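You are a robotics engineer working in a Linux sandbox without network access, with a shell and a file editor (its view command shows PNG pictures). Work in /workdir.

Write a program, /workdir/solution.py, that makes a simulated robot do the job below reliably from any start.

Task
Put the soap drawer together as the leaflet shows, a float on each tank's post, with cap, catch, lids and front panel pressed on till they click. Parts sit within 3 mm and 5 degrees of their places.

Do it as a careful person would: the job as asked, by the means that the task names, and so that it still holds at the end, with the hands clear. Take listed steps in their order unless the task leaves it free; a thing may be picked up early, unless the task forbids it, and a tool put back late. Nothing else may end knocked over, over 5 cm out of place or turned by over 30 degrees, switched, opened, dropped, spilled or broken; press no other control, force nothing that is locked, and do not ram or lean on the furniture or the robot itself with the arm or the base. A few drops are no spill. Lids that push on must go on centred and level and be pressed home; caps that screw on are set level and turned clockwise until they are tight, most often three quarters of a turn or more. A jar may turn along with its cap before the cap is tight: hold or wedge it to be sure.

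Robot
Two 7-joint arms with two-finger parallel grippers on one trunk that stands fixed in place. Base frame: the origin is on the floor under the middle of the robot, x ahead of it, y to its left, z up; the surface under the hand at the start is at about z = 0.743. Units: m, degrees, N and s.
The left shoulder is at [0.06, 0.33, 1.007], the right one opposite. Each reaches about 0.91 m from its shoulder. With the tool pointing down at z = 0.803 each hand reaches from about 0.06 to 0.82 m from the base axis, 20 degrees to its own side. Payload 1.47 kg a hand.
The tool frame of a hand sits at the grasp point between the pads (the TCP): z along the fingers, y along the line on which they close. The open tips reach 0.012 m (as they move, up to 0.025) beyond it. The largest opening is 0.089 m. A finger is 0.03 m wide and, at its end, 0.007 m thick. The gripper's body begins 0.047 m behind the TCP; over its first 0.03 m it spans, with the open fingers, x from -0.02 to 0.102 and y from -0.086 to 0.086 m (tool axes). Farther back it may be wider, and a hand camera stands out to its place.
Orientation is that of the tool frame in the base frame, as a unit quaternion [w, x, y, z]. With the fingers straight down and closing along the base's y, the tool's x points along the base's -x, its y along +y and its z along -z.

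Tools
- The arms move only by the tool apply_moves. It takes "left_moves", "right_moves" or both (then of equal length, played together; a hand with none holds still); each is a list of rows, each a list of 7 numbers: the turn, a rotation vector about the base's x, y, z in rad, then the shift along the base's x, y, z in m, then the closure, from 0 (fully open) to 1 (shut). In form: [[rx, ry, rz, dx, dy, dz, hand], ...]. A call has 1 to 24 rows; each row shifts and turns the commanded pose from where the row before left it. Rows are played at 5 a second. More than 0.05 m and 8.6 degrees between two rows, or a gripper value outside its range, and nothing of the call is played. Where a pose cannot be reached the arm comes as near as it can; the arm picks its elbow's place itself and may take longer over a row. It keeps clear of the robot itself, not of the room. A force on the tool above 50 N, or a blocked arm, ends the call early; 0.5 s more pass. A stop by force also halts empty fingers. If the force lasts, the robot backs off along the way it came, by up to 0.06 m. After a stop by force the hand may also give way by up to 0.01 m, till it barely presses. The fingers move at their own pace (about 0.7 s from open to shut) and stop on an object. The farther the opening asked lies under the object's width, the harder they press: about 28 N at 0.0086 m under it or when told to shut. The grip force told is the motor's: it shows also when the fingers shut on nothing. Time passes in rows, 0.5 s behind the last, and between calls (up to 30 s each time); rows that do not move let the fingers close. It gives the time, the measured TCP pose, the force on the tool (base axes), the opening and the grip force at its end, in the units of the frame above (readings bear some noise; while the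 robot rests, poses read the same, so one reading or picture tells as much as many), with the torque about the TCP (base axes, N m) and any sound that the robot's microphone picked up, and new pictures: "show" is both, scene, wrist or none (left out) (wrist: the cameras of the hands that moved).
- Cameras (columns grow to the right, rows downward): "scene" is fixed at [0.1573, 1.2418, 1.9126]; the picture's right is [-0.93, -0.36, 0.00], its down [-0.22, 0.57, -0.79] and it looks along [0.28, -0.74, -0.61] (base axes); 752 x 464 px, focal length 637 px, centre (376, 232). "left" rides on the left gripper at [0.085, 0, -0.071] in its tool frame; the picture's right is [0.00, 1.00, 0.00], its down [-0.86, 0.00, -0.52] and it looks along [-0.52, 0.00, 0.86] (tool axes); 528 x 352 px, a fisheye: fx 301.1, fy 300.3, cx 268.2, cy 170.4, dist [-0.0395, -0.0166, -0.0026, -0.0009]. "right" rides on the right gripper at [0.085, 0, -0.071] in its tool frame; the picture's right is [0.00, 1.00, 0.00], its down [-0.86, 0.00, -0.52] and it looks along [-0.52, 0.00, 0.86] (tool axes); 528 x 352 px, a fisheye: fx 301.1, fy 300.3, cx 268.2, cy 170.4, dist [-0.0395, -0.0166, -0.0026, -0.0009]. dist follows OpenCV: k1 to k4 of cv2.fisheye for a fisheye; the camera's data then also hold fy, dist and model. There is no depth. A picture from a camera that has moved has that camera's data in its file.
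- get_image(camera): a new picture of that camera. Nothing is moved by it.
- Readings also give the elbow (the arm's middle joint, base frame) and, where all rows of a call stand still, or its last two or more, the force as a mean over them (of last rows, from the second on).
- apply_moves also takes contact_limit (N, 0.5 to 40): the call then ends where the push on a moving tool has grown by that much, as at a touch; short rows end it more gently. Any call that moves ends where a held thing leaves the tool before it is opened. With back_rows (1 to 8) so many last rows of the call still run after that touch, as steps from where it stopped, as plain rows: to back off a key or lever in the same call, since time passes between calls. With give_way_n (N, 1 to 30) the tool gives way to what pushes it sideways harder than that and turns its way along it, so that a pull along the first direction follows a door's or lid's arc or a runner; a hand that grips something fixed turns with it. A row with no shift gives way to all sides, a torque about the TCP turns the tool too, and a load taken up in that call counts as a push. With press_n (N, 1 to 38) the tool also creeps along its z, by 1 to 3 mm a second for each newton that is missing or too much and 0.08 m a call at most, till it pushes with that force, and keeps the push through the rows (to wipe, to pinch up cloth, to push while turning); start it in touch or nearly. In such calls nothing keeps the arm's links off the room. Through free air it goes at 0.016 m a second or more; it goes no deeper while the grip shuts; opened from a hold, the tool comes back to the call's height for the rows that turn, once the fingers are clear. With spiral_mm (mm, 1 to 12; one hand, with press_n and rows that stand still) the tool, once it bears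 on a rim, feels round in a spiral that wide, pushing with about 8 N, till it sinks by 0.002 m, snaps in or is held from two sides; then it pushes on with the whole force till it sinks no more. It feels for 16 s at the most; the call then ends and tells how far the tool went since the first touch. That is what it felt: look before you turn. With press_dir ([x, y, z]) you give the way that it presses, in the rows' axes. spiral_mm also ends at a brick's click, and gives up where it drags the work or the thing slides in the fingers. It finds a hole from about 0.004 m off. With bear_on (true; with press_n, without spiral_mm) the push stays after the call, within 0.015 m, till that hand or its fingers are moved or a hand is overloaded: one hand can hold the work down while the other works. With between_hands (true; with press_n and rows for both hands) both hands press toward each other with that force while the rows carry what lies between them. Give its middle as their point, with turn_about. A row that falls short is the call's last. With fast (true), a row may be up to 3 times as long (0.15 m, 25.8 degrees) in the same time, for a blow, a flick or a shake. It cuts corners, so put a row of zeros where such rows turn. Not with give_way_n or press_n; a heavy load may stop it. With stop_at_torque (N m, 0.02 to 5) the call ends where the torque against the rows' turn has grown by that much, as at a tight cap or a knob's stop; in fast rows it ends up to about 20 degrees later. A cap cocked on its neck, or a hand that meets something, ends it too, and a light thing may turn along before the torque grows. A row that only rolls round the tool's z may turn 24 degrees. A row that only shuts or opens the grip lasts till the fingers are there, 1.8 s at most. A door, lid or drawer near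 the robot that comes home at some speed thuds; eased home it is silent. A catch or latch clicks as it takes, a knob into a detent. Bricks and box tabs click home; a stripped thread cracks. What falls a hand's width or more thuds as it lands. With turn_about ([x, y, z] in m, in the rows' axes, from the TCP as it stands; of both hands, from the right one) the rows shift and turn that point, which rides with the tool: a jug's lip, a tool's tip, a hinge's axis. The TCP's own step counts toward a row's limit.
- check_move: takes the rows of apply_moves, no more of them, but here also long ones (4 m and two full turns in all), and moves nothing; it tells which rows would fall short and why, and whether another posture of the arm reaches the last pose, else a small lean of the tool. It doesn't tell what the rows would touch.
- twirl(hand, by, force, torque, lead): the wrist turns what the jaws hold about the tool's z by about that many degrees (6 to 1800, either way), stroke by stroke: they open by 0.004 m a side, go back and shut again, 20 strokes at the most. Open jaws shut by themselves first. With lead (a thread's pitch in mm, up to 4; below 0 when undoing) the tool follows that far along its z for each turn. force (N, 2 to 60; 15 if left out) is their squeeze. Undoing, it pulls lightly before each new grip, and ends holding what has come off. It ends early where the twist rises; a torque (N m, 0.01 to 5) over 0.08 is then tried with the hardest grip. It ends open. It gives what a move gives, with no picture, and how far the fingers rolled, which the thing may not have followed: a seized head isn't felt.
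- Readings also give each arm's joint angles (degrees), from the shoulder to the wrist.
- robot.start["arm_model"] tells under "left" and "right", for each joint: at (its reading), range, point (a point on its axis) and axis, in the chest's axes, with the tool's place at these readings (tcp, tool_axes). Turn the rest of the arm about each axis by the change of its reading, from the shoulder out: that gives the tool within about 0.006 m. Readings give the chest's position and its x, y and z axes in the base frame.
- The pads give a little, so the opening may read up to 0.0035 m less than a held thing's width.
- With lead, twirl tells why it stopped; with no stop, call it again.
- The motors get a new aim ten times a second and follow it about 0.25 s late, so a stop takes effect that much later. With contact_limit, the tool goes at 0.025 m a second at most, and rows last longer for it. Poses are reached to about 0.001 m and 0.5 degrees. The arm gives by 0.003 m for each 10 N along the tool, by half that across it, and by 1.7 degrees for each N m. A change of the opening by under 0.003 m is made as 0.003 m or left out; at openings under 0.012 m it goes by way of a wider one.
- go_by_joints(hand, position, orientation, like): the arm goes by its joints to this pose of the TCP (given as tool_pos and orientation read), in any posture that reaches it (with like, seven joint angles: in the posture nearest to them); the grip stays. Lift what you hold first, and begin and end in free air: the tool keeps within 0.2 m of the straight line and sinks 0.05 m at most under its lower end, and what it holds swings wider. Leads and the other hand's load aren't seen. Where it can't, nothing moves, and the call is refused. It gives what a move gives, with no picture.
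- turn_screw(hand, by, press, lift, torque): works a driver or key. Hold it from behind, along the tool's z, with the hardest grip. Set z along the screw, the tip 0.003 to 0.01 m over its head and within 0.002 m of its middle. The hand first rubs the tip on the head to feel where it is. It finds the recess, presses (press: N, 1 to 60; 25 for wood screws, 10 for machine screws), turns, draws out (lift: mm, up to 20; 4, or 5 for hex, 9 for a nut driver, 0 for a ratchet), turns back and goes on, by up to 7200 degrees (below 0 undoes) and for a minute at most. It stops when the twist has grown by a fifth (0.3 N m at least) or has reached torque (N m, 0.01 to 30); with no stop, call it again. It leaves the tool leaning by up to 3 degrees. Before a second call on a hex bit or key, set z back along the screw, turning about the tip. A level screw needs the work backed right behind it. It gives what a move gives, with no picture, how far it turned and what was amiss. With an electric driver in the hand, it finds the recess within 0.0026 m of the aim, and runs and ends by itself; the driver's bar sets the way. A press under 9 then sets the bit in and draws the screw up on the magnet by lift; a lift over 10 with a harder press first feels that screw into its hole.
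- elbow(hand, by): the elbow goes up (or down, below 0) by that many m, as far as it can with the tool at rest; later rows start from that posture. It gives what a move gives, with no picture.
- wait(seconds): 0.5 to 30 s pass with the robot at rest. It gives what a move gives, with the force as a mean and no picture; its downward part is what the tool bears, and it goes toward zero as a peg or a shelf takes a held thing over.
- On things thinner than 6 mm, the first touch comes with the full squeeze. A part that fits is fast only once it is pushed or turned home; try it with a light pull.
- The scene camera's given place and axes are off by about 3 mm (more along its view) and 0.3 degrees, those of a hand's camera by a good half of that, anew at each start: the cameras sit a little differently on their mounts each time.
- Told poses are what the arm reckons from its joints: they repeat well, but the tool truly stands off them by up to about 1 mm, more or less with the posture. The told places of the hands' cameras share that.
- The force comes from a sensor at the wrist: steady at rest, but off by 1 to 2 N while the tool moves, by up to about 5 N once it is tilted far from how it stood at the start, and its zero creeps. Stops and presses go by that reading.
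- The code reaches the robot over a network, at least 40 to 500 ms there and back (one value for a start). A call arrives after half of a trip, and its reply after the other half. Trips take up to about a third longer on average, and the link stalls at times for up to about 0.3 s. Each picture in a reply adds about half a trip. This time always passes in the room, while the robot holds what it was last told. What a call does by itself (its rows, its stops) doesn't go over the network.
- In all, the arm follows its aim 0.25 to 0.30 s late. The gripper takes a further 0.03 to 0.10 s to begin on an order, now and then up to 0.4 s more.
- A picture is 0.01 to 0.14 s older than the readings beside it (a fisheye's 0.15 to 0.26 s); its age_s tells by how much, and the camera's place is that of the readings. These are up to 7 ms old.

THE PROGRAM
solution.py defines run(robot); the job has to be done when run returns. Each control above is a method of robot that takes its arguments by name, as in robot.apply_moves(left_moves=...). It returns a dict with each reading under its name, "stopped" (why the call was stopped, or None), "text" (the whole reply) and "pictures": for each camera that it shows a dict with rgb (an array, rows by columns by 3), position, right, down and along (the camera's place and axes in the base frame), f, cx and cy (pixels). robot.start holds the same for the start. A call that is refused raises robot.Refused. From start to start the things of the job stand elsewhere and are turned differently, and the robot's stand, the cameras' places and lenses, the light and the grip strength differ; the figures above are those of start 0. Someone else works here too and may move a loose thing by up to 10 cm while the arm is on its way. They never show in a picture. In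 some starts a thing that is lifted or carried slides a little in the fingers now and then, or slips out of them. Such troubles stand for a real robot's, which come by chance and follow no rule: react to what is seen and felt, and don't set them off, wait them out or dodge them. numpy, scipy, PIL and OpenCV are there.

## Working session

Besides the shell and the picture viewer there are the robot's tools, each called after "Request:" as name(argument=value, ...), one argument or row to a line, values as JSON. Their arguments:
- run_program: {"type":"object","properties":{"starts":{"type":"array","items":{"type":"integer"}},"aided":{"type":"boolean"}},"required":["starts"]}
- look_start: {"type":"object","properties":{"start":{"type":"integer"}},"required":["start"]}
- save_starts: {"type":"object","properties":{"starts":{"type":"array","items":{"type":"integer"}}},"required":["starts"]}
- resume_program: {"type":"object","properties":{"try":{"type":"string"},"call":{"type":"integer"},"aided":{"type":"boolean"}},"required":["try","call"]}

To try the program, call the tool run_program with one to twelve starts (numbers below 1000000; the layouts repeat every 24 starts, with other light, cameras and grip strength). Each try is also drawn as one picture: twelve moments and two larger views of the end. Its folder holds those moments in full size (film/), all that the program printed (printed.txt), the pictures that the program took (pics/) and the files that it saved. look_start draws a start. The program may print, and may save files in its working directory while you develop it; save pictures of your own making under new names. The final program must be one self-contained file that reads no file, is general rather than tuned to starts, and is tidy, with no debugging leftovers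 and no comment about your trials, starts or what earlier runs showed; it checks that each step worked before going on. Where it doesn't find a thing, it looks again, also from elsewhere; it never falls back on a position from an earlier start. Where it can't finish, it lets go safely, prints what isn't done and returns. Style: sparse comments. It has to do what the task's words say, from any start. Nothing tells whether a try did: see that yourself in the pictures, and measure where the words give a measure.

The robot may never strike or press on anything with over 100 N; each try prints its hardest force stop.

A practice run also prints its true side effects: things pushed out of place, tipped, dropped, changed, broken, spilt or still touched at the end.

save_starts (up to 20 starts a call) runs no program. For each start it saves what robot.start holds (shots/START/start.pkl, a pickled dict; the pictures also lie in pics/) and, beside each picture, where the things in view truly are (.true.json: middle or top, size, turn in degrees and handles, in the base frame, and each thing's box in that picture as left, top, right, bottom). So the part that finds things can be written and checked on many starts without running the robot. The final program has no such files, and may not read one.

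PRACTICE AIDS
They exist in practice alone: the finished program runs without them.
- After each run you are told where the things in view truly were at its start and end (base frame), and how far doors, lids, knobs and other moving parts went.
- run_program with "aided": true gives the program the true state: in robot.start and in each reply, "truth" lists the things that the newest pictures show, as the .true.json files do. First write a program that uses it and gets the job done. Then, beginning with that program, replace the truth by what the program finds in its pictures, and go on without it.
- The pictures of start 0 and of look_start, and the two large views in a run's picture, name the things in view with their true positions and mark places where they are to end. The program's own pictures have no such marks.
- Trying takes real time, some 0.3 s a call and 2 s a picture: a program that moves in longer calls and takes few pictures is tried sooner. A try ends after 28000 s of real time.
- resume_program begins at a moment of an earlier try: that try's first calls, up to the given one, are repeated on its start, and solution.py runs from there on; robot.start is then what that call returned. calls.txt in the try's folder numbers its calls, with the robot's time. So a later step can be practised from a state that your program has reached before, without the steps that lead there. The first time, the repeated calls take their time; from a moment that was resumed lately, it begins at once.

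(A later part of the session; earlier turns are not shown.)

```bash
cd /workdir && cat src/40_vision.py
```

```text
# ---------------------------------------------------------------- pictures

HUES = {'pink': (338, 30, 0.15), 'blue': (225, 20, 0.16), 'teal': (168, 22, 0.32), 'green': (110, 35, 0.17),
        'yellow': (53, 12, None), 'orange': (29, 13, None)}
ON_TABLE = np.array([50 * MM, 50 * MM, 0.3 * MM, 0.001, 0.001, 1.0])
ANYHOW = np.array([50 * MM, 50 * MM, 50 * MM, 1.0, 1.0, 1.0])
FAR, NEAR = (12, 8, 5, 3, 2, 2), (5, 3, 2, 2)


class Camera:
    """What is learnt about a hand's camera: how it sits on its mount, and its colour cast."""

    def __init__(self):
        self.mount, self.white = np.eye(4), np.ones(3, np.float32)

    def balance(self, views):
        pixels = np.concatenate([view.image[:300].reshape(-1, 3) for view in views if view.camera is self])
        pixels = pixels[pixels.max(1) < 235]
        white = np.median(pixels[np.argsort(-pixels.min(1))[:len(pixels) // 50]], axis=0)
        self.white = white / white[1]


def sample(image, uv):
    flat = uv.reshape(len(uv), -1, 2).astype(np.float32)
    return cv2.remap(image, flat, None, cv2.INTER_LINEAR).reshape(uv.shape[:-1] + image.shape[2:])


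class View:
    def __init__(self, picture, camera, hands, things):
        self.picture, self.camera, self.hands = picture, camera, hands
        self.hollows = [carry(thing.pose, grid(*zip(thing.kind.hull.lo[-1] + 2 * MM, thing.kind.hull.hi[-1] - 2 * MM)))
                        for thing in things if thing.kind in (DRAWER, TANK)]
        axes = np.array([picture['right'], picture['down'], picture['along']]).T
        self.told = pose(Rotation.from_matrix(axes).as_matrix(), picture['position'])
        self.image = cv2.GaussianBlur(picture['rgb'].astype(np.float32), (0, 0), 0.7)
        self.size = np.array(self.image.shape[1::-1])
        self.masks = {}

    @property
    def pose(self):
        return self.told @ self.camera.mount

    @property
    def eye(self):
        return self.pose[:3, 3]

    def _bend(self, angle):
        return angle * np.polyval([*self.picture['dist'][::-1], 1], angle * angle)

    def project(self, points):
        p, c = self.picture, carry(inv(self.pose), points)
        r = np.hypot(c[..., 0], c[..., 1]) + 1e-9
        scale = self._bend(np.minimum(np.arctan2(r, c[..., 2]), 1.35)) / r
        return c[..., :2] * scale[..., None] * [p['f'], p['fy']] + [p['cx'], p['cy']]

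    def ray(self, uv):
        p, angles = self.picture, np.linspace(0, 1.35, 100)
        flat = (uv - [p['cx'], p['cy']]) / [p['f'], p['fy']]
        angle = np.interp(np.linalg.norm(flat), self._bend(angles), angles)
        return self.pose[:3, :3] @ np.r_[unit(flat) * np.sin(angle), np.cos(angle)]

    def covers(self, uv, border=4):
        within = (uv > border) & (uv < self.size - 1 - border)
        return within[..., 0] & within[..., 1] & (np.hypot(*np.moveaxis(uv - self.size / 2, -1, 0)) < 280)

    def depth(self, rays, things):
        """How far rays go till they meet a hand or one of the things."""
        solids = [(*hand, 1.0 * MM) for hand in self.hands] + [(t.kind.solid, t.pose, -0.2 * MM) for t in things]
        nearest, eye = np.full(len(rays), np.inf), self.eye
        for solid, T, grow in solids:
            met = np.linalg.norm(np.cross(rays, carry(T, solid.centre) - eye), axis=1) < solid.radius + 2 * MM
            if met.any():
                nearest[met] = np.minimum(nearest[met], solid.depth(carry(inv(T), eye), rays[met] @ T[:3, :3], grow))
        return nearest

    def sees(self, points, things=(), border=4):
        far = np.linalg.norm(points - self.eye, axis=1)
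        return self.covers(self.project(points), border) & (self.depth(unit(points - self.eye), things) > far - MM)

    def mask(self, colour):
        """How surely each pixel has the colour, from 0 to 1; 'lit' is any colour that can be told."""
        if not self.masks:
            hue, saturation, value = cv2.split(cv2.cvtColor(self.image / self.camera.white, cv2.COLOR_RGB2HSV))
            lit = self.masks['lit'] = np.maximum(ramp(value, 22, 40), ramp(value * saturation, 13, 20))
            warm = (np.abs(hue - 30) < 14) & (value > 60) & (saturation > 0.14)
            wood = np.where(warm, saturation, np.median(np.append(saturation[warm], 0.55)))
            wood = cv2.medianBlur((wood * 255).astype(np.uint8), 131) / 255
            for corners in self.hollows:
                if self.covers(self.project(corners)).any():
                    cv2.fillConvexPoly(wood, cv2.convexHull(self.project(corners).round().astype(np.int32)), 0.22)
            for name, (middle, width, least) in HUES.items():
                least = least or 0.7 * wood + (0.35 if name == 'orange' else 0.2)
                self.masks[name] = (ramp(np.abs(wrap(hue - middle)), width + 2.5, width - 2.5)
                                    * ramp(saturation, least - 0.06, least + 0.06) * lit).astype(np.float32)
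            # Glare pales a float to the table's saturation, but leaves it more chroma.
            chroma = value * saturation / np.percentile(np.append((value * saturation)[warm], 70), 90)
            self.masks['orange'] = np.maximum(self.masks['orange'], ramp(chroma, 1.3, 1.5) * warm, dtype=np.float32)
            most = 0.11 + 0.08 * ramp(np.abs(wrap(hue - 35)), 70, 30)
            self.masks['white'] = ramp(saturation, most + 0.04, most - 0.04) * ramp(value, 45, 65)
        return self.masks[colour]


class Edges:
    """The edges of a thing at T measured in a view, by a search of reach pixels to each side."""

    def __init__(self, view, thing, T, reach, things):
        eye, hull, colour = carry(inv(T), view.eye), thing.kind.hull, thing.colour
        things = [other for other in things if other is not thing]
        points, ways = thing.kind.solid.outline(eye)
        sight = points - eye
        pixel = unit(np.cross(ways, sight)) * np.linalg.norm(sight, axis=1, keepdims=True) / view.picture['f']
        before, after = (np.isfinite(hull.depth(eye, unit(sight + s * pixel))) for s in (-0.7, 0.7))
        rim = before != after
        pixel[after] *= -1
        keep = view.sees(carry(T, points), things, reach + 4) & (rim | (reach < 4))
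        keep &= np.abs(dot(ways, unit(sight))) < 0.97
        self.points, self.rim = carry(T, points[keep]), rim[keep]
        alike = [other for other in things if other.colour == colour]
        self.set_off = np.isinf(view.depth(unit(self.points - view.eye), alike))
        self.miss = self.weight = self.border = np.zeros(keep.sum())
        self.slope = np.zeros((keep.sum(), 3))
        if keep.any():
            self._measure(view, view.mask(colour), ways[keep] @ T[:3, :3].T, pixel[keep] @ T[:3, :3].T, reach)

    def _measure(self, view, mask, ways, outward, reach):
        uv = view.project(self.points)
        flow = (view.project(self.points[:, None] + 1e-5 * np.eye(3)) - uv[:, None]) / 1e-5
        along = unit(np.einsum('nk,nkj->nj', ways, flow))
        normal = along[:, ::-1] * [-1, 1]
        normal *= np.sign(dot(normal, np.einsum('nk,nkj->nj', outward, flow)))[:, None]
        self.slope = dot(flow, normal[:, None])
        steps = np.arange(-reach - 3, reach + 3.1, 0.5)
        line = uv[:, None] + steps[:, None] * normal[:, None]
        tone = sum(sample(view.image, line + a * along[:, None]) for a in (-2, -1, 0, 1, 2)) / 5
        contrast = np.linalg.norm(tone[:, 6:-4] - tone[:, 4:-6], axis=2) / np.sqrt(tone[:, 5:-5].mean(2) / 128 + 0.1)
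        colour = sample(mask, line)
        inside, outside = np.maximum(colour[:, :-12], colour[:, 3:-9]), (colour[:, 12:] + colour[:, 9:-3]) / 2
        fitting = np.where(self.rim[:, None], (0.05 + 0.95 * inside) * (1 - 0.75 * outside * self.set_off[:, None]), 0.5)
        low, here, high, steps = contrast[:, :-2], contrast[:, 1:-1], contrast[:, 2:], steps[6:-6]
        weight = ((here >= low) & (here > high)) * ramp(here, 2.5, 9) * fitting
        best = np.arange(len(uv)), (weight * here ** 0.3 * np.exp(-1.2 * (steps / reach) ** 2)).argmax(1)
        self.miss = steps[best[1]] + np.clip(0.25 * (low - high)[best] / np.minimum(low - 2 * here + high, -1e-6)[best], -1, 1)
        self.weight, self.border = weight[best], np.abs(colour[:, 1:-11] - colour[:, 11:-1])[best]

    def pull(self, pivot, axes):
        """How the edges move across themselves, in pixels, with a shift and a turn in these axes."""
        return np.c_[self.slope @ axes, np.cross(self.points - pivot, self.slope) @ axes]


def robust_step(pull, miss, weight, reach, sigma, gone):
    """The step that best removes the misses, held back by a prior; and what is known of it."""
    step, prior = np.zeros(len(sigma)), 1 / sigma ** 2
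    for width in (1.0, 0.6, 0.35, 0.3):
        w = 0.7 * weight / (1 + ((miss - pull @ step) / (width * reach)) ** 2) ** 2
        information = pull.T @ (pull * w[:, None]) + np.diag(prior)
        step = np.linalg.solve(information, pull.T @ (w * miss) - prior * gone)
    return step, information


class Fit:
    """A thing's pose fitted to its edges and those of all mounted on it. sigma is the freedom it has, in the
    axes of frame. match is the share of the outline that was found, merit adds up the evidence of all edges."""

    def __init__(self, thing, T, views, things, sigma=ON_TABLE, reaches=NEAR, frame=None):
        frame = pose(p=carry(T, thing.kind.centre)) if frame is None else frame
        riders = [other for other in things if other.mounted and thing in (other.base, other.base.base)]
        others = [other for other in things if other is not thing and other not in riders]
        places = [np.eye(4)] + [inv(thing.pose) @ rider.pose for rider in riders]
        group, gone = [copy.copy(member) for member in [thing] + riders], np.zeros(6)
        for reach in reaches:
            for member, place in zip(group, places):
                member.pose = T @ place
            found = [Edges(view, member, member.pose, reach, others + group) for member in group for view in views]
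            pull = np.concatenate([edges.pull(frame[:3, 3], frame[:3, :3]) for edges in found])
            miss, weight, rim, border = (np.concatenate([getattr(edges, name) for edges in found])
                                         for name in ('miss', 'weight', 'rim', 'border'))
            trust = np.concatenate([np.full(len(e.miss), 1 if k < len(views) else 0.3) for k, e in enumerate(found)])
            step, information = robust_step(pull, miss, weight * trust, reach, sigma, gone)
            T, gone = frame @ nudge(step) @ inv(frame) @ T, gone + step
        hit = ramp(np.abs(miss - pull @ step), 1.8, 0.8) * ramp(weight, 0.03, 0.25)
        self.pose, self.sigma, self.seen = T, sigma, rim.sum()
        # Where glare or shade takes the colour off a face, an inner edge stands in for the outline.
        self.match = (hit[rim].sum() + min((hit * border)[~rim].sum(), 0.7 * (1 - hit[rim]).sum())) / (rim.sum() + 2)
        self.merit = (hit - 0.5).sum()
        self.spread = np.sqrt(np.diag(np.linalg.inv(information)))


def socket_shows(T, view, things):
    """Evidence for or against the catch's dark socket being where the pose puts it."""
    points = carry(T, np.array([(0, 0, 0), (9, 0, 0), (-9, 0, 0), (0, 8.5, 0), (0, -8.5, 0)]) * MM)
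    tone = sample(view.image, view.project(points))[:, 1]
    facing = ramp(unit(T[:3, 3] - view.eye) @ T[:3, 2], 0.25, 0.6) * view.sees(points, things).all()
    return facing * np.clip(0.72 - (tone[0] + 1) / (np.median(tone[1:]) + 1), -0.2, 0.3)


def best_twin(thing, T, views, things, sigma):
    """The best fit among the poses that look nearly alike, and by how much it wins."""
    level = carry(T, thing.kind.solid.points)[:, 2].min()
    fits = [Fit(thing, thing.kind.grounded(T @ twin, level), views, things, sigma) for twin in thing.kind.twins]
    if thing.kind is CATCH:
        for fit in fits:
            fit.merit += sum(80 * socket_shows(fit.pose, view, things) for view in views)
    fits.sort(key=lambda fit: -fit.merit)
    rivals = [fit.merit for fit in fits if apart(fits[0].pose @ thing.kind.same, fit.pose)[1].min() > 30]
    return fits[0], fits[0].merit - max(rivals, default=-np.inf)


def calibrate(drawer, views, things):
    """Fit the drawer's pose and the mounts of both cameras to views from several sides."""
    cameras = list(dict.fromkeys(view.camera for view in views))
    sigma = np.r_[ANYHOW, np.tile([1.5 * MM, 1.5 * MM, 3 * MM, 0.004, 0.004, 0.004], len(cameras)),
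                  np.tile([0.4 * MM] * 3 + [0.001] * 3, len(views))]
    gone = np.zeros((len(sigma) // 6, 6))
    for reach in (7, 5, 3, 3, 2, 2):
        rows = []
        for k, view in enumerate(views):
            own = 1 + len(cameras) + k
            edges = Edges(view, drawer, nudge(gone[own], view.eye) @ drawer.pose, reach, things)
            pull = np.zeros((len(edges.miss),) + gone.shape)
            pull[:, 0], pull[:, own] = edges.pull(drawer.centre, np.eye(3)), edges.pull(view.eye, np.eye(3))
            pull[:, 1 + cameras.index(view.camera)] = -edges.pull(view.eye, view.pose[:3, :3])
            rows.append((pull.reshape(-1, len(sigma)), edges.miss, edges.weight))
        step = robust_step(*map(np.concatenate, zip(*rows)), reach, sigma, gone.ravel())[0].reshape(-1, 6)
        drawer.pose, gone = nudge(step[0], drawer.centre) @ drawer.pose, gone + step
        for camera, x in zip(cameras, step[1:]):
            camera.mount = camera.mount @ nudge(x)


# ---------------------------------------------------------------- finding things

RANDOM = np.random.default_rng(0)


def climb(score, poses, centre, sigma, keep, rounds=8, brood=14):
    """Improve the best few of the poses by ever smaller random steps; best first, with their scores."""
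    poses = poses[np.argsort(-np.concatenate([score(poses[i:i + 400]) for i in range(0, len(poses), 400)]))[:keep]]
    for size in np.geomspace(1, 0.15, rounds):
        steps = RANDOM.normal(size=(len(poses), brood, 6)) * sigma * size
        steps[:, 0] = 0
        parents = np.repeat(poses, brood, axis=0)
        young = nudge(steps.reshape(-1, 6), carry(parents, centre[None])[:, 0]) @ parents
        scores = score(young).reshape(-1, brood)
        poses = young[np.arange(len(poses)) * brood + scores.argmax(1)]
    order = np.argsort(-scores.max(1))
    return poses[order], scores.max(1)[order]


def find_pattern(views, pattern, places, yaws, keep):
    """Level poses at which groups of points (weight, colour, mm) show their colours."""
    def score(poses):
        total = 0
        for weight, colour, points in pattern:
            pixels = [(view, view.project(carry(poses, points * MM))) for view in views]
            shown, lit = (sum(sample(view.mask(name), uv) for view, uv in pixels) for name in (colour, 'lit'))
            total = total + weight * (shown / (lit + 0.3)).mean(1)
        return total

    poses = (pose(p=places)[:, None] @ turn('z', yaws)).reshape(-1, 4, 4)
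    return climb(score, poses, np.zeros(3), np.array([8 * MM, 8 * MM, 0, 0, 0, 0.08]), keep)[0]


def find_drawer(drawer, views, table, things, sigma):
    span = np.linspace(-80, 80, 4)
    pattern = [(0.5, colour, grid([x - 8, x + 8], [-45, 30], [15])) for colour, x in (('blue', -65), ('pink', 65))]
    pattern += [(1, 'white', np.r_[grid([-88, 0, 88], span + 12, [40]), grid(span, [-85, 106], [40])]),
                (-1, 'white', np.r_[grid([-106, 106], span + 12, [25]), grid(span, [-120, 125], [25])])]
    places = grid(np.arange(0.42, 0.86, 0.022), np.arange(-0.35, 0.5, 0.022), [table + MAT])
    tried = []
    for T in find_pattern(views, pattern, places, np.arange(0, 360, 15), 60):
        if len(tried) < 6 and all(apart(T, other)[0] > 0.02 or apart(T, other)[1] > 15 for other in tried):
            tried.append(T)
    return max((Fit(drawer, T, views, things, sigma, FAR) for T in tried), key=lambda fit: fit.merit)


def find_leaflet(views, table, drawer):
    span, heights = np.linspace(-200, 200, 9), [12, 50, 100, 160]
    pattern = [(1, 'white', carry(LEAFLET_LEAN, grid(span, [0], heights))), (-0.6, 'white', grid(span, [-14], [0])),
               (-0.4, 'white', carry(LEAFLET_LEAN, grid([-225, 225], [0], heights[:3])))]
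    places = grid(np.arange(0.08, 0.42, 0.018), np.arange(-0.3, 0.3, 0.025), [0]) + [*drawer.centre[:2], table]
    return find_pattern(views, pattern, places, np.arange(-126, -53, 6), 10)[0] @ LEAFLET_LEAN


class Shadow:
    """Rays of the views round a seed point, weighted by whether they show a thing's colour."""

    def __init__(self, thing, views, seed, others):
        radius, self.hull, rows = 1.35 * thing.kind.radius + 12 * MM, thing.kind.hull, []
        for view in views:
            ahead = unit(seed - view.eye)
            across = unit(np.cross(ahead, view.pose[:3, 1]))
            sheet = grid(*[np.linspace(-radius, radius, 61)] * 2) @ [across, np.cross(ahead, across)] + seed
            uv, rays = view.project(sheet), unit(sheet - view.eye)
            colour = sample(view.mask(thing.colour), uv)
            alike = np.isfinite(view.depth(rays, [other for other in others if other.colour == thing.colour]))
            weight = (colour * (2 - 0.95 * alike) - sample(view.mask('lit'), uv)) * view.covers(uv)
            chance = cv2.GaussianBlur(np.maximum(weight, 0).reshape(61, 61), (0, 0), 2).ravel()
            chance = np.minimum(chance + 0.04, 0.5) * (np.abs(weight) > 0.02) * min(1, 3 / len(views))
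            pick = np.diff(np.cumsum(chance).astype(int), prepend=0) > 0
            rays = rays[pick]
            rows.append((0 * rays + view.eye, rays, weight[pick] / chance[pick], view.depth(rays, others)))
        self.eyes, self.rays, self.weight, self.blocked = map(np.concatenate, zip(*rows))

    def __call__(self, poses):
        depth = self.hull.depth(carry(inv(poses), self.eyes), self.rays @ poses[:, :3, :3])
        return (depth < self.blocked + 3 * MM) @ self.weight


def seeds(thing, views, others, heights):
    """Points behind patches of the thing's colour that no other thing accounts for, likeliest first."""
    found = []
    for view in views:
        patches = (view.mask(thing.colour) > 0.5).astype(np.uint8)
        for other in others:
            uv = view.project(carry(other.pose, other.kind.hull.points))
            if other.colour == thing.colour and view.covers(uv).any():
                cv2.fillConvexPoly(patches, cv2.convexHull(uv.round().astype(np.int32)), 0)
        patches = cv2.morphologyEx(patches, cv2.MORPH_OPEN, np.ones((3, 3)), iterations=1 + (thing.kind.radius > 0.06))
        _, _, stats, middles = cv2.connectedComponentsWithStats(patches)
        for area, uv in zip(stats[1:, cv2.CC_STAT_AREA], middles[1:]):
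            ray = view.ray(uv)
            lengths = (heights - view.eye[2]) / min(ray[2], -0.1)
            size = area * (lengths[0] / view.picture['f'] / thing.kind.radius) ** 2
            if 0.06 < size < 6:
                line = view.eye + lengths[:, None] * ray
                votes = sum(sample(other.mask(thing.colour), other.project(line)) for other in views)
                point = np.median(line[votes > votes.max() - 0.3], axis=0)
                found.append((abs(np.log(size)) - 0.3 * votes.max(), point))
    chosen = []
    for _, point in sorted(found, key=lambda seed: seed[0]):
        if 0.15 < point[0] < 1.05 and all(np.linalg.norm(point - other) > 0.3 * thing.kind.radius for other in chosen):
            chosen.append(point)
    return chosen[:8]


def resting(kind, T):
    return ON_TABLE + [0, 0, 0, 0.04, 0.04, 0] if kind is FLAP and lean(T) < 20 else ON_TABLE


def fits_at(thing, views, seed, others, table, anyhow):
    """Fits of a part near the seed: at rest on the table, or lying anyhow."""
    kind, score = thing.kind, Shadow(thing, views, seed, others)
    wander, found = 0.15 * kind.radius + 2 * MM, []
    for k, rest in enumerate(kind.rests):
        places = seed - carry(rest, kind.centre) + RANDOM.normal(size=(400, 3)) * wander
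        if not anyhow:
            places[:, 2] = table + (SLOT_FLOOR if kind is FLAP and k == 0 else 0)
        poses = pose(p=places) @ turn('z', RANDOM.uniform(0, 360, len(places))) @ rest
        sigma = np.array([wander, wander, wander * anyhow, 0, 0, 0.5]) / 2
        found += list(zip(*climb(score, poses, kind.centre, sigma, 5)))[:1]
    if anyhow:
        places = seed + RANDOM.normal(size=(2000, 3)) * wander * 0.7
        poses = pose(Rotation.random(len(places), RANDOM).as_matrix(), places) @ shift(*-kind.centre)
        found += list(zip(*climb(score, poses, kind.centre, np.array([wander] * 3 + [0.5] * 3) / 2, 12, 18)))[:6]
    top = max(value for _, value in found)
    return [Fit(thing, T, views, others, *((ANYHOW, FAR) if anyhow else (resting(kind, T), FAR[1:])))
            for T, value in found if value > max(0.6 * top, 10)]


def overlaps(thing, T, others):
    """Whether a pose would put the thing deep into another one."""
    points = np.r_[thing.kind.solid.points, [thing.kind.centre]]
    return any((other.kind.solid.distance(carry(inv(other.pose) @ T, points)) < -3 * MM).any()
               for other in others if other.kind is not STAND)


def find_part(thing, views, others, table):
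    """The best fit of a part anywhere in the views, or None."""
    fits = []
    for anyhow, heights in ((False, np.arange(8, 40, 3)), (True, np.arange(8, 100, 3))):
        for seed in seeds(thing, views, others, table + heights * MM)[:3 if anyhow else None]:
            fits += [fit for fit in fits_at(thing, views, seed, others, table, anyhow)
                     if fit.match > 0.6 and fit.seen > 15 and not overlaps(thing, fit.pose, others)]
            if any(fit.match > 0.82 for fit in fits):
                return max(fits, key=lambda fit: fit.merit)
    return max(fits, key=lambda fit: fit.merit * (0.85 if fit.sigma is ANYHOW else 1), default=None)
```

```bash
cd /workdir && cat src/50_plan.py
```

```text
# ---------------------------------------------------------------- planning grasps

PLAY = 1.5 * MM
PASSING = 2.5
DEPTHS = np.array([7, 8, 9, 10, 11, 12.5, 14, 17, 21, 26, 32, 40, 48, 56, 64, 72, 82]) * MM
TILTS = [np.zeros(3)] + [np.radians(tilt) * T[:3, 0] for tilt in (12, 24, 36, 48) for T in ROUND[::2]]
POINTINGS = np.array([tool_pose((0, 0, 0), yaw, tilt) for tilt in TILTS for yaw in range(0, 360, 15)])


class Relief:
    """Heights over the table in 1 mm cells, widened sideways by each of MARGINS."""
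    CORNER, SHAPE = np.array([0.15, -0.85]), (1050, 1850)
    MARGINS = (1, 3, 6, 10, 18)

    def __init__(self, things, table):
        self.table, ring = table, turn('z', np.arange(0, 360, 20))[:, :2, 0]
        shapes = {False: grid(*[(-1, 1)] * 3), True: np.c_[np.r_[ring, ring], np.repeat((-1, 1), len(ring))]}
        pieces = [carry(thing.pose, solid.mid[k] + solid.half[k] * shapes[solid.round[k]])
                  for thing in things for solid in [thing.kind.solid] for k in range(solid.count)]
        height = np.full(self.SHAPE, table, np.float32)
        for corners in sorted(pieces, key=lambda corners: corners[:, 2].max()):
            outline = cv2.convexHull(((corners[:, :2] - self.CORNER)[:, ::-1] / MM).round().astype(np.int32))
            cv2.fillConvexPoly(height, outline, corners[:, 2].max())
        self.levels = [cv2.dilate(height, cv2.getStructuringElement(cv2.MORPH_ELLIPSE if m < 12 else cv2.MORPH_RECT,
                                                                    (2 * m + 1,) * 2)) for m in self.MARGINS]
        # At the least margin, the finger tips may graze the table.
        self.levels[0][self.levels[0] < table + 0.1 * MM] -= 1.7 * MM

    def sunk(self, poses, points, margin, levels):
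        """For each of the levels, how far each pose must rise for its points to be clear by the margin."""
        if len(poses) > 1000:
            return np.hstack([self.sunk(part, points, margin, levels) for part in np.array_split(poses, 2)])
        x, y, z = np.moveaxis(poses[:, :3].astype(np.float32) @ np.c_[points, np.ones(len(points))].T.astype(np.float32), 1, 0)
        i, j = (np.clip((v - float(c)) / MM + 0.5, 0, n - 1).astype(np.int32) for v, c, n in zip((x, y), self.CORNER, self.SHAPE))
        cells, z = i * self.SHAPE[1] + j, z - np.float32(margin)
        return np.array([(self.levels[k].take(cells) - z).max(1) for k in levels])

    def lift(self, poses, points, margin):
        return self.sunk(poses, points, margin, [-1])[0]

    def room(self, tools, width, play=PLAY):
        """How many of the four narrow margins the hand keeps in each pose."""
        points = hand_points(width, play)
        margin = 1.5 * MM + 0.06 * (tip(width) - points[:, 2])
        return (self.sunk(tools, points, margin, range(4)) < 0).sum(0)

    def free_spots(self, radius, drawer):
        bare = cv2.distanceTransform((self.levels[0] < self.table + MM).astype(np.uint8), cv2.DIST_L2, 5) * MM
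        spots = grid(np.arange(0.36, 0.72, 0.01), drawer.centre[1] + np.arange(-0.5, 0.5, 0.01))
        room = np.minimum(bare[tuple(((spots - self.CORNER) / MM).astype(int).T)],
                          np.abs(spots - drawer.centre[:2]).max(1) - 0.13)
        lack = 30 * np.maximum(radius + 0.04 - room, 0)
        return np.array([[*spots[(np.linalg.norm(spots - [0.5, y], axis=1) + lack).argmin()], self.table]
                         for y in (-0.25, 0, 0.25)])


class Grips:
    """Ways to hold a kind of thing: tool poses in its frame, with width, middle of the contact and cost."""
    FIELDS = ('tools', 'width', 'contact', 'round', 'cost')

    def __init__(self, kind):
        self.kind = kind
        found = [self._on_handle(*handle) for handle in kind.handles]
        self.tools, self.width, self.contact, self.round, self.cost = map(np.concatenate, zip(*found))
        self.cost -= self.cost.min()

    def _on_handle(self, piece, axis, unwelcome):
        lo, hi = np.array(piece[0]) * MM, np.array(piece[1]) * MM
        middle, y, width = (lo + hi) / 2, np.eye(3)[axis], round(hi[axis] - lo[axis], 4)
        half = (hi - lo) / 2 * (UP if piece[2] else 1 - y)
        face = grid(*[np.linspace(-h, h, int(min(2 * h / MM, 40)) + 1) for h in half])
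        found = []
        for angle in np.arange(0, 360, 7.5):
            z = spin(y * np.radians(angle))[:3, :3] @ np.roll(y, 1)
            x = np.cross(y, z)
            across, along = face @ x, face @ z
            aside = max(across.max() - 12 * MM, 10 * MM)
            depths = np.unique([min(np.ptp(along) - 0.3 * MM, DEPTHS[0]), *DEPTHS])
            tips = grid(np.linspace(-aside, aside, 9 if aside > 0.03 else 5), along.min() + depths)
            tips = tips[tips[:, 1] < max(along.max() + 5 * MM, along.min() + 9 * MM)]
            under = (np.abs(across - tips[:, :1]) < 14.5 * MM) & (np.abs(tips[:, 1:] - 18 * MM - along) < 17.7 * MM)
            share = under / np.maximum(under.sum(1, keepdims=True), 1)
            contact = share @ face
            spread = np.sqrt(np.abs(share @ dot(face, face) - dot(contact, contact))) + 1e-9
            cost = (unwelcome + ((2 * MM + 0.06 * min(self.kind.radius, 0.04)) / spread) ** 2
                    + ((contact @ x - tips[:, 0]) / 0.016) ** 2 + ramp(tips[:, 1] - contact @ z, 3 * MM, MM)
                    + (np.linalg.norm(middle + contact - self.kind.centre, axis=1) / 0.08) ** 2)
            tools = pose(np.c_[x, y, z], middle + (tips - [0, tip(width)]) @ [x, z])
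            good = spread > 2.2 * MM
            deeper, solid = tools[good] @ shift(0, 0, 1.4 * MM), self.kind.solid
            good[good] = np.minimum(hand_solid(width + 2 * MM).distance(carry(inv(deeper), solid.points)).min(1),
                                    solid.distance(carry(deeper, hand_points(width + 2 * MM))).min(1)) > 0.8 * MM
            found.append((tools[good], middle + contact[good], cost[good]))
        tools, contact, cost = map(np.concatenate, zip(*found))
        turns = ROUND[:12] if piece[2] and len(self.kind.same) <= 2 else ONE
        tools = (turns[:, None, None] @ tools @ HALF_TURN[:, None]).reshape(-1, 4, 4)
        contact = np.repeat(carry(turns, contact), 2, axis=0).reshape(-1, 3)
        return tools, np.full(len(tools), width), contact, np.full(len(tools), piece[2]), np.tile(cost, 2 * len(turns))

    def __getitem__(self, index):
        some = copy.copy(self)
        for name in self.FIELDS:
            setattr(some, name, getattr(self, name)[index])
        return some

    def rate(self, poses, relief, play=PLAY):
        """Costs by pose, hand and grip of holding the thing in these poses."""
        tools = poses[:, None] @ self.tools
        tilt = 180 - lean(tools)
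        cost = np.full((len(poses), len(HANDS), len(self.tools)), np.inf)
        for k, hand in enumerate(HANDS):
            cost[:, k][tilt < 62] = strain(hand, tools[tilt < 62])
        extra = (tilt / 40) ** 2 + (tools[..., 2, 1] / 0.5) ** 2
        for width in np.unique(self.width):
            open_ = np.isfinite(cost.min(1)) & (self.width == width)
            extra[open_] += np.array([np.inf, 2.5, 0.9, 0.3, 0])[relief.room(tools[open_], width, play)]
        return cost + extra[:, None]


grips_for = functools.cache(Grips)


class Choices:
    """Poses of a thing with their costs by pose, hand and grip."""

    def __init__(self, poses, cost):
        self.poses, self.cost, self.best = poses, cost, cost.min(0)

    def __add__(self, other):
        return Choices(np.r_[self.poses, other.poses], np.r_[self.cost, other.cost])

    def pose(self, hand, grip):
        return self.poses[self.cost[:, hand, grip].argmin()]


def pick_choices(thing, grips, relief):
    poses = thing.pose @ thing.kind.same
    choices = Choices(poses, grips.rate(poses, relief))
    if thing.kind is PANEL and abs(thing.pose[2, 2]) > 0.98:
        # Out of an upright hand's reach, the closing fingers tip the standing panel into line with them.
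        angles = np.array([-32, -24, -16, -8, 8, 16, 24, 32])
        poses = np.array([PANEL.grounded(thing.pose @ about(PANEL.centre, tipped), relief.table) for tipped in turn('x', angles)])
        cost = grips.rate(poses, relief, 22 * MM) + (0.3 + np.abs(angles) / 20)[:, None, None]
        choices += Choices(poses, np.where(grips.width < 0.03, cost, np.inf))
    return choices


def seat_choices(thing, seat, grips, relief):
    heights = np.array([4, 14, 24, 32] if thing.kind is FLOAT else [0]) * MM
    poses = (seat @ pose(p=heights[:, None] * UP)[:, None] @ thing.kind.same).reshape(-1, 4, 4)
    cost = grips.rate(poses, relief) + np.repeat(heights / 0.04, len(thing.kind.same))[:, None, None]
    if thing.kind.clicks:
        cost += ((180 - lean(grips.tools)) / 40) ** 2 + (np.linalg.norm(grips.contact[:, :2], axis=1) / 0.025) ** 2
    return Choices(poses, cost)


def table_choices(thing, grips, relief, drawer, onward):
    """Poses to set the thing down in for a better grip, with the cost of going on from there."""
    kind = thing.kind
    rests = kind.rests[1:] if kind is FLAP else kind.rests[:2]
    turned = (turn('z', np.arange(0, 360, 30))[:, None] @ rests).reshape(-1, 4, 4)
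    poses = (pose(p=relief.free_spots(kind.radius, drawer))[:, None] @ turned).reshape(-1, 4, 4)
    cost = grips.rate(poses, relief)
    alike = np.array([((apart(T @ kind.same[:, None], poses)[0] < MM) & (apart(T @ kind.same[:, None], poses)[1] < 5)).any(0)
                      for T in poses])
    for _ in range(2):
        later = np.where(alike, (cost + grips.cost + onward).min((1, 2)), np.inf).min(1)
        later = np.minimum(later, 12 + 20 * np.abs(poses[:, 1, 3]))
        choices = Choices(poses, cost + (later + 1.5 + (lean(poses) > 5))[:, None, None])
        onward = np.minimum(onward, choices.best)
    return choices


def hand_overs(grips, before, after, table, count=1):
    """The best ways to pass a thing between the hands, given the costs by hand and grip before and after:
    cost, giving hand, both grips, the turn between the hands' views of the thing, and its pose in the air."""
    options, same = [], grips.kind.same
    meetings = (pose(p=grid([0.45, 0.55], [0], [table + 0.2]))[:, None, None] @ turn('z', [-25, 0, 25])[:, None]
                @ turn('y', [-60, -30, 0, 20])).reshape(-1, 4, 4)
    for giver, hand in enumerate(HANDS):
        costs, found = (before[giver] + grips.cost, after[1 - giver] + grips.cost), []
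        if not np.isfinite(costs[0].min() + costs[1].min()):
            continue
        a, b = (RANDOM.choice(len(c), 2500, p=odds / odds.sum()) for c in costs for odds in [np.exp(c.min() - c)])
        turns = same[RANDOM.integers(len(same), size=len(a))]
        between = inv(grips.tools[a]) @ turns @ grips.tools[b]
        total = costs[0][a] + costs[1][b] + np.where(between[:, 2, 2] < 0.2, ramp(between[:, 2, 2], -0.3, 0.2), np.inf)
        for k in np.argsort(total):
            if total[k] >= (found[-1][0] if len(found) == count else np.inf):
                break
            giving = hand_solid(grips.width[a[k]], 6 * MM)
            if giving.distance(carry(between[k], hand_points(grips.width[b[k]], 8 * MM))).min() < 3 * MM:
                continue
            first, second = grips.tools[a[k]], turns[k] @ grips.tools[b[k]]
            y = unit(second[:3, 2] - first[:3, 2]) * SIDE[hand]
            z = -unit(first[:3, 2] + second[:3, 2] + 1e-6 * first[:3, 0])
            airs = meetings @ inv(pose(np.c_[np.cross(y, z), y, z], (first[:3, 3] + second[:3, 3]) / 2))
            cost = total[k] + strain(hand, airs @ first) + strain(OTHER[hand], airs @ second)
            found.append((cost.min(), giver, a[k], b[k], turns[k], airs[cost.argmin()]))
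            found = sorted(found, key=lambda option: option[0])[:count]
        options += found
    return options


class Plan:
    """The cheapest way on for a thing: to its seat, to the table or only into the other hand.
    With held = (hand, grip), it is in that hand already."""

    def __init__(self, thing, relief, drawer, held=None, shunned=()):
        grips, self.cost = grips_for(thing.kind), np.inf
        self._choose(thing, grips, relief, drawer, held, shunned, False)
        for good_enough in (5, 9, 12):
            if self.cost > good_enough:
                some = RANDOM.permutation(len(grips.cost))[:2000]
                self._choose(thing, grips[some], relief, drawer, held, shunned, True)

    def _choose(self, thing, grips, relief, drawer, held, shunned, roundabout):
        if held:
            grips = grips[np.arange(len(grips.cost) if roundabout else 1)]
            for name in Grips.FIELDS:
                getattr(grips, name)[0] = getattr(held[1], name)
            cost = np.full((1, len(HANDS), len(grips.cost)), np.inf)
            cost[0, HANDS.index(held[0]), 0] = 0
            picks = Choices(thing.pose[None], cost)
        else:
            picks = pick_choices(thing, grips, relief)
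            for tool in shunned:
                distance, angle = apart(picks.poses[:, None] @ grips.tools, tool)
                picks = Choices(picks.poses, picks.cost + 2.0 * ((distance < 0.01) & (angle < 20))[:, None])
        goals = seats = seat_choices(thing, thing.seat, grips, relief)
        options = []
        if roundabout:
            relays = np.full(seats.best.shape, np.inf)
            if self.cost > 9:
                for cost, hand, grip, *_ in hand_overs(grips, np.zeros(relays.shape), seats.best + PASSING, relief.table, 40):
                    relays[hand, grip] = min(relays[hand, grip], cost - grips.cost[grip])
            goals += table_choices(thing, grips, relief, drawer, np.minimum(seats.best, relays))
            for after in (goals.best, relays):
                options += hand_overs(grips, picks.best, after + PASSING, relief.table)
        total = picks.best + grips.cost + goals.best
        hand, grip = np.unravel_index(total.argmin(), total.shape)
        best = min([(total.min(), hand, grip, grip, None, None)] + options, key=lambda option: option[0])
        if best[0] < self.cost:
            self.cost, hand, grip, last_grip, self.turn, self.air = best
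            last = hand if self.air is None else 1 - hand, last_grip
            self.hand, self.grip, self.last_grip = HANDS[hand], grips[grip], grips[last_grip]
            self.stance = inv(thing.pose) @ picks.pose(hand, grip)
            self.goal = None if self.air is not None and relays[last] < goals.best[last] else goals.pose(*last)
            self.seats = self.goal is not None and goals.best[last] == seats.best[last]


def touch_choice(thing, others, table, way):
    """The best way to lay the shut finger tips on the middle of a thing and go that way: cost, hand and tool pose."""
    points, own, relief = hand_points(0.0), Relief([thing], table), Relief(others, table)
    tools = POINTINGS[lean(POINTINGS) > 140]
    offsets = grid(*[np.arange(-12, 13, 4) * MM] * 2, [0])
    tools = (pose(p=thing.centre + offsets)[:, None] @ tools @ shift(0, 0, -tip(0))).reshape(-1, 4, 4)
    tools[:, 2, 3] += own.sunk(tools, points, 0, [0])[0]
    ends = carry(tools, tip(0) * UP[None])[:, 0]
    cost = (np.linalg.norm((ends - thing.centre)[:, :2], axis=1) / 0.008) ** 2 + ((180 - lean(tools)) / 20) ** 2
    cost += (thing.kind.solid.distance(carry(inv(thing.pose), ends)) / 0.004) ** 2
    stops = [moved(tools, part * way) for part in np.linspace(0, 1, int(np.ceil(np.linalg.norm(way) / 0.04)) + 1)]
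    cost += np.array([np.inf, 1.0, 0])[np.min([(relief.sunk(T, points, 2 * MM, [0, 1]) < 0).sum(0) for T in stops], axis=0)]
    cost = np.array([cost + np.maximum(strain(hand, tools), strain(hand, stops[-1])) for hand in HANDS])
    hand, k = np.unravel_index(cost.argmin(), cost.shape)
    return cost.min(), HANDS[hand], tools[k]


def way_out(thing, others, relief):
    """The level shift that best brings a thing to where it can be gripped."""
    grips, points = grips_for(thing.kind), carry(thing.pose, thing.kind.solid.points)
    grips = grips[RANDOM.permutation(len(grips.cost))[:20000 // len(thing.kind.same)]]
    points = points[points[:, 2] > points[:, 2].min() + 1.5 * MM] + 2 * MM * UP

    def gaps(way):
        return np.min([other.kind.solid.distance(carry(inv(other.pose), points + way)) for other in others], axis=0)

    best, least, there = (np.inf, 0 * UP), np.minimum(gaps(0 * UP) - 0.5 * MM, 0), copy.copy(thing)
    directions = list(ROUND[::2, :3, 0])
    for length in range(2, 162, 2):
        directions = [way for way in directions if (gaps(way * length * MM) < least).sum() < 3]
        if length in (8, 16, 24, 32, 48, 70, 100, 130, 160) and length / 50 < best[0]:
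            for way in directions:
                there.pose = moved(thing.pose, way * length * MM)
                cost = min((pick_choices(there, grips, relief).best + grips.cost).min(), RANDOM.uniform(20, 22))
                best = min(best, (cost + length / 50, way * length * MM), key=lambda option: option[0])
    return best[1]
```

```bash
cd /workdir && cat src/60_bench.py
```

```text
# ---------------------------------------------------------------- moving about and looking

SURVEYS = [[(0.57, y, 1.09, 38) for y in (0.44, -0.37, 0.17, -0.1)],
           [(0.5, y, 1.06, 12) for y in (0.56, -0.46, 0.28, -0.22, 0.04)]]
HEADROOM = 0.088
ON_MAT = np.array([50 * MM, 50 * MM, 0.4 * MM, 0.002, 0.002, 1.0])


class Retry(Exception):
    """A step didn't go as planned."""


def limb(hand, T):
    """Points along an arm and at its camera."""
    place, flange = T[..., :3, 3], T[..., :3, 3] - 0.25 * T[..., :3, 2]
    return np.stack([place, (place + flange) / 2, (T @ EYE)[..., :3, 3]]
                    + [flange + f * (SHOULDER[hand] + 0.2 * UP - flange) for f in (0, 0.15, 0.3, 0.5)], -2)


def crowd(hand, poses, other):
    """Which poses of a hand bring its arm near that of the other hand."""
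    gaps = limb(hand, poses)[:, :, None] - limb(OTHER[hand], other)
    return np.linalg.norm(gaps, axis=-1).min((1, 2)) < 0.125


class Bench:
    """Both arms, and what is known of the things on the table."""

    def __init__(self, robot):
        self.link = Link(robot)
        self.arms = {hand: Arm(self.link, hand) for hand in HANDS}
        self.cameras = {hand: Camera() for hand in HANDS}
        self.table = 0.743
        self.drawer = Thing('drawer', DRAWER, 'white')
        self.leaflet, self.stand = Thing('leaflet', LEAFLET, 'white'), Thing('stand', STAND, None)
        named = {'drawer': self.drawer}
        for name, kind, colour, base, place, way_in in STEPS:
            named[name] = Thing(name, kind, colour, named[base], place, way_in)
        self.parts = list(named.values())[1:]
        self.load = self.holder = self.grip = None

    def known(self, but=None):
        return [thing for thing in (self.drawer, self.leaflet, self.stand, *self.parts)
                if thing.pose is not None and thing is not but]

    def relief(self, but=None):
        return Relief(self.known(but), self.table)

    def put(self, thing, T):
        """Note a new pose of a thing, and of all that is mounted on it."""
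        for part in self.parts:
            if part.mounted and part.base is thing:
                self.put(part, T @ inv(thing.pose) @ part.pose)
        thing.pose = T

    def check(self, reply):
        """Follow the load after a move, and notice if it is gone."""
        if self.load:
            arm, thing = self.arms[self.holder], self.load
            self.put(thing, arm.pose @ inv(self.grip.tools))
            if 'left the tool' in (reply['stopped'] or '') or arm.gap < self.grip.width - 5 * MM:
                self.load = self.holder = thing.pose = None
                raise Retry(f'the {thing.name} slipped out of the fingers')
        return reply

    def travel(self, hand, goal):
        """Go to a pose over everything that is in the way."""
        arm, load = self.arms[hand], self.load if hand == self.holder else None
        if np.less(apart(arm.pose, goal), (MM, 1)).all() and (load or abs(arm.gap - arm.opening) < 3 * MM):
            return
        points = hand_points(round(max(arm.gap, arm.opening), 3))
        if load:
            points = np.r_[points, carry(inv(self.grip.tools), load.kind.solid.points)]
        relief = self.relief(load)
        for _ in range(3):
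            poses = arm.blend(goal)
            need = relief.lift(poses, points, 12 * MM)
            if np.linalg.norm((goal - arm.pose)[:2, 3]) > 0.03:
                need = np.maximum(need, self.table + HEADROOM - carry(poses, points)[..., 2].min(1))
            need = maximum_filter1d(need.clip(0), 3)
            poses[:, 2, 3] += np.minimum(np.maximum.accumulate(need), np.maximum.accumulate(need[::-1])[::-1])
            reply = self.check(arm.follow([*poses[int(need[0] == 0):]] + [goal] * int(need[-1] > 0)))
            distance, angle = apart(arm.pose, goal)
            if distance < 6 * MM and angle < 3:
                return
            reached = np.dot([4.0, 0.02], apart(poses, arm.pose)).argmin()
            self.check(arm.follow([poses[reached], moved(poses[max(reached - 4, 0)], 0.07 * UP)]))
            if 'force' in (reply['stopped'] or ''):
                break
            self.unwind(hand)
        raise Retry(f'the {hand} hand did not get through')

    def unwind(self, hand):
        """Bring the arm back into its plain posture where it stands."""
        with contextlib.suppress(self.link.robot.Refused):
            self.arms[hand].by_joints(self.arms[hand].pose)
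        self.check(self.link.reading)

    def park(self, hand):
        middle = 0.1 if self.drawer.pose is None else self.drawer.centre[1]
        goal = tool_pose((0.6, np.clip(middle + 0.7 * SIDE[hand], -0.63, 0.63), 1.0), 180, (0, -0.2, 0))
        if apart(self.arms[hand].pose, goal)[0] > 0.02:
            self.travel(hand, goal)
            if abs(self.arms[hand].read('joint angles')[2]) > 25:
                self.unwind(hand)

    def photo(self, hand):
        arm, other = self.arms[hand], self.arms[OTHER[hand]]
        reply = self.check(arm.rest(show='wrist'))
        hands = [(fingers_solid(round(arm.gap, 3)), arm.pose), (hand_solid(round(other.gap, 3)), other.pose)]
        return View(reply['pictures'][hand], self.cameras[hand], hands, self.known())

    def viewpoint(self, thing, earlier, hands, steep, wish=None, holding=None):
        """The best place for a close view of a thing from another side than the earlier ones: cost, hand and tool
        pose. holding is the pose of the hand that holds the thing."""
        centre, points, others = thing.centre, carry(thing.pose, thing.kind.hull.points), self.known(self.load or thing)
        far = 0.17 + 0.65 * thing.kind.radius + 0.05 * bool(self.load)
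        tools = moved(POINTINGS, centre - POINTINGS[:, :3, :3] @ carry(EYE, np.array([0, -0.06, 1]) * far))
        tools = tools[Relief(others + [thing], self.table).lift(tools, hand_points(WIDEST), 12 * MM) < 0]
        eyes = (tools @ EYE)[:, :3, 3]
        sides = unit(eyes - centre)
        plain = (np.degrees(np.arcsin(sides[:, 2])) - steep) ** 2 / 600
        plain += sum(3 * ramp(sides @ unit(view.eye - centre), 0.4, 1) for view in earlier)
        blocks, options, best = [(other.kind.solid, other.pose) for other in others], [], (np.inf, None, 0)
        if self.load:
            plain += 12 * ramp(np.abs(sides @ holding[:3, 1]), 0.65, 0) ** 2
            plain[crowd(OTHER[self.holder], tools, holding)] = np.inf
            blocks.append((hand_solid(self.grip.width), holding))
        for hand in hands:
            cost = plain + strain(hand, tools)
            cost += apart(tools, self.arms[hand].pose)[1] / 180 if wish is None else (apart(tools, wish)[1] / 25) ** 2
            options += [(cost[k], hand, k) for k in np.argsort(cost)[:150]]
        for cost, hand, k in sorted(options):
            if cost < best[0] and not (self.load and crowd(hand, self.arms[hand].blend(tools[k]), holding).any()):
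                sight = points - eyes[k]
                depth = np.min([solid.depth(carry(inv(T), eyes[k]), unit(sight) @ T[:3, :3]) for solid, T in blocks], axis=0)
                best = min(best, (cost + 5 * (depth < np.linalg.norm(sight, axis=1) - 2 * MM).mean(), hand, k))
        return best[0], best[1], tools[best[2]]

    def look_from(self, hand, tool):
        self.arms[hand].opening = WIDEST
        self.travel(hand, tool)
        return self.photo(hand)

    def look_at(self, thing, earlier=(), hands=HANDS, steep=55, wish=None):
        """A close view of a thing, in a list that is empty if there is none to be had."""
        _, hand, tool = self.viewpoint(thing, earlier, hands, steep, wish)
        if not hand:
            return []
        self.park(OTHER[hand])
        return [self.look_from(hand, tool)]

    def look_at_load(self):
        """Views of the load by both hands, or none; it is turned toward the free hand if need be."""
        arm, turned, options = self.arms[self.holder], copy.copy(self.load), []
        for roll in (0, 35, -35, 70, -70):
            holding = about(self.load.centre, turn('z', roll)) @ arm.pose
            turned.pose = holding @ inv(self.grip.tools)
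            cost = strain(arm.hand, holding) + abs(roll) / 35 if roll else 0
            if roll and self.relief(self.load).lift(holding[None], hand_points(self.grip.width), 12 * MM) > 0:
                continue
            view = self.viewpoint(turned, (), [OTHER[arm.hand]], 40, holding=holding)
            options.append((cost + view[0], holding, *view[1:]))
        cost, holding, hand, tool = min(options, key=lambda option: option[0])
        note('observer', cost, apart(holding, arm.pose)[1])
        if cost == np.inf:
            return []
        self.travel(arm.hand, holding)
        return [self.photo(arm.hand), self.look_from(hand, tool)]

    def overview(self, stations):
        views = []
        for x, y, z, pitch in stations:
            hand = HANDS[y < 0]
            if self.drawer.pose is not None and self.arms[hand].pose[2, 3] < 0.98:
                self.park(hand)
            if abs(self.arms[OTHER[hand]].pose[1, 3] - y) < 0.33 or self.arms[OTHER[hand]].pose[2, 3] < 0.95:
                self.park(OTHER[hand])
            if self.arms[hand].opening < WIDEST:
                self.arms[hand].open(WIDEST)
            with contextlib.suppress(self.link.robot.Refused):
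                self.arms[hand].by_joints(tool_pose((x, y, z), 180, (0, -np.radians(pitch), 0)))
            views.append(self.photo(hand))
        return views

    def first_look(self):
        views = []
        for stations in SURVEYS:
            views += self.overview(stations)
            for camera in self.cameras.values():
                camera.balance(views)
            fit = find_drawer(self.drawer, views, self.table, [], ON_MAT + [0, 0, 0.02, 0, 0, 0])
            if fit.match > 0.5 and fit.merit > 150:
                break
        else:
            raise Retry('the drawer is nowhere in sight')
        self.drawer.pose, self.drawer.sigma, self.table = fit.pose, ON_MAT, fit.pose[2, 3] - MAT
        self.leaflet.pose = find_leaflet(views, self.table, self.drawer)
        self.find_missing(views)
        close = []
        for hand in HANDS[::-1]:
            out = self.drawer.centre - SHOULDER[hand]
            for yaw in np.degrees(np.arctan2(out[1], out[0])) + np.array([45, 180, 315]):
                close += self.look_at(self.drawer, hands=[hand], wish=tool_pose((0, 0, 0), yaw))
        fit = Fit(self.drawer, self.drawer.pose, close[-1:], self.known(), ANYHOW, FAR)
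        if fit.match < 0.5 or apart(fit.pose, self.drawer.pose)[0] > 9 * MM:
            raise Retry('the drawer has moved')
        calibrate(self.drawer, views + close, self.known())
        self.table = self.drawer.pose[2, 3] - MAT
        for thing in self.parts + [self.stand]:
            thing.pose = None
        self.find_missing(views)
        self.share_floats()
        self.drawer.sure = True

    def find_missing(self, views):
        for thing in sorted(self.parts, key=lambda part: -part.kind.radius):
            fit = None if thing.pose is not None else find_part(thing, views, self.known(), self.table)
            if fit:
                self.adopt(thing, fit, views)

    def adopt(self, thing, fit, views):
        fit, lead = best_twin(thing, fit.pose, views, self.known(), fit.sigma)
        thing.pose, thing.sigma, thing.sure = fit.pose, fit.sigma, lead > 12 and fit.sigma is not ANYHOW
        if thing.kind is FLAP and lean(fit.pose) < 15 and fit.sigma is not ANYHOW:
            self.stand.pose = shift(*fit.pose[:2, 3], self.table) @ turn('z', heading(fit.pose))

    def track_drawer(self, views):
        """Bring the drawer's pose up to date; tells whether the views show it."""
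        drawer = self.drawer
        fit = Fit(drawer, drawer.pose, views, self.known(), ON_MAT, FAR)
        if fit.match < 0.6 and fit.seen > 60:
            riders = [part for part in self.parts if part.mounted or part is self.load]
            fit = max(fit, find_drawer(drawer, views, self.table, riders, ON_MAT), key=lambda fit: fit.merit)
        note('drawer', fit.match, fit.seen, (fit.pose - drawer.pose)[:3, 3] / MM, apart(fit.pose, drawer.pose)[1], fit.spread[:2] / MM)
        shown = fit.match > 0.6 and fit.spread[:2].max() < 0.6 * MM
        if shown:
            self.put(drawer, fit.pose)
        return shown

    def register(self, view):
        """Take the arm's own error out of a view, so that it agrees with where the drawer is."""
        sigma = np.array([2 * MM] * 3 + [0.003] * 3)
        fit = Fit(self.drawer, self.drawer.pose, [view], self.known(), sigma, FAR[1:], pose(p=view.eye))
        if fit.match > 0.6:
            view.told = self.drawer.pose @ inv(fit.pose) @ view.told
        return view

    def review(self, views):
        """Follow the loose parts that the views show, and forget those that have left their places."""
        for thing in self.parts:
            if thing.pose is not None and not thing.mounted:
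                fit = Fit(thing, thing.pose, views, self.known(), thing.sigma, FAR[1:])
                if fit.seen < 20 + 500 * thing.kind.radius:
                    continue
                if fit.match < 0.45:
                    thing.pose = None
                elif fit.match > 0.7 and apart(fit.pose, thing.pose)[0] > 3 * MM + 3 * fit.spread[:3].max():
                    thing.pose = fit.pose

    def search(self, wanted):
        """Look over the table, then into the drawer and the tanks, till the wanted thing shows."""
        hollow = [thing for thing in self.known() if thing.kind in (DRAWER, TANK)]
        for place in SURVEYS[:1] + hollow + SURVEYS[1:]:
            if place in SURVEYS:
                views = self.overview(place)
                self.track_drawer(views)
                self.review(views)
            elif place.pose is not None:
                views = []
                for _ in range(3):
                    views += self.look_at(place, views, steep=70)
            self.find_missing(views)
            if all(part.pose is not None for part in self.parts if (part.kind, part.colour) == (wanted.kind, wanted.colour)):
                break
        if wanted.pose is None:
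            raise Retry(f'the {wanted.name} is nowhere in sight')
        if wanted.kind is FLOAT:
            self.share_floats()

    def share_floats(self):
        """Give each tank the float that is nearer to it."""
        a, b = (part for part in self.parts if part.kind is FLOAT)
        if a.pose is None or b.pose is None or a.mounted:
            return
        far = np.array([[np.linalg.norm(part.off_seat(other.pose)[0]) for other in (a, b)] for part in (a, b)])
        if np.linalg.det(far) > 0:
            (a.pose, a.sigma, a.sure), (b.pose, b.sigma, b.sure) = (b.pose, b.sigma, b.sure), (a.pose, a.sigma, a.sure)

    def inspect(self, thing):
        """Make sure how a thing lies, by close views from several sides."""
        views = self.look_at(thing)
        for _ in range(3):
            views += self.look_at(thing, views)
            if not views:
                raise Retry(f'the {thing.name} is out of reach')
            if self.track_drawer(views[:1]):
                views[-1] = self.register(views[-1])
            thing.pose = None
            self.review(views)
            fit = find_part(thing, views, self.known(), self.table)
            if not fit:
                raise Retry(f'the {thing.name} is not where it was seen')
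            self.adopt(thing, fit, views)
            if thing.sure or len(views) > 2 and len(thing.kind.twins) == 1:
                break
        thing.sure = True
        self.find_missing(views)
```

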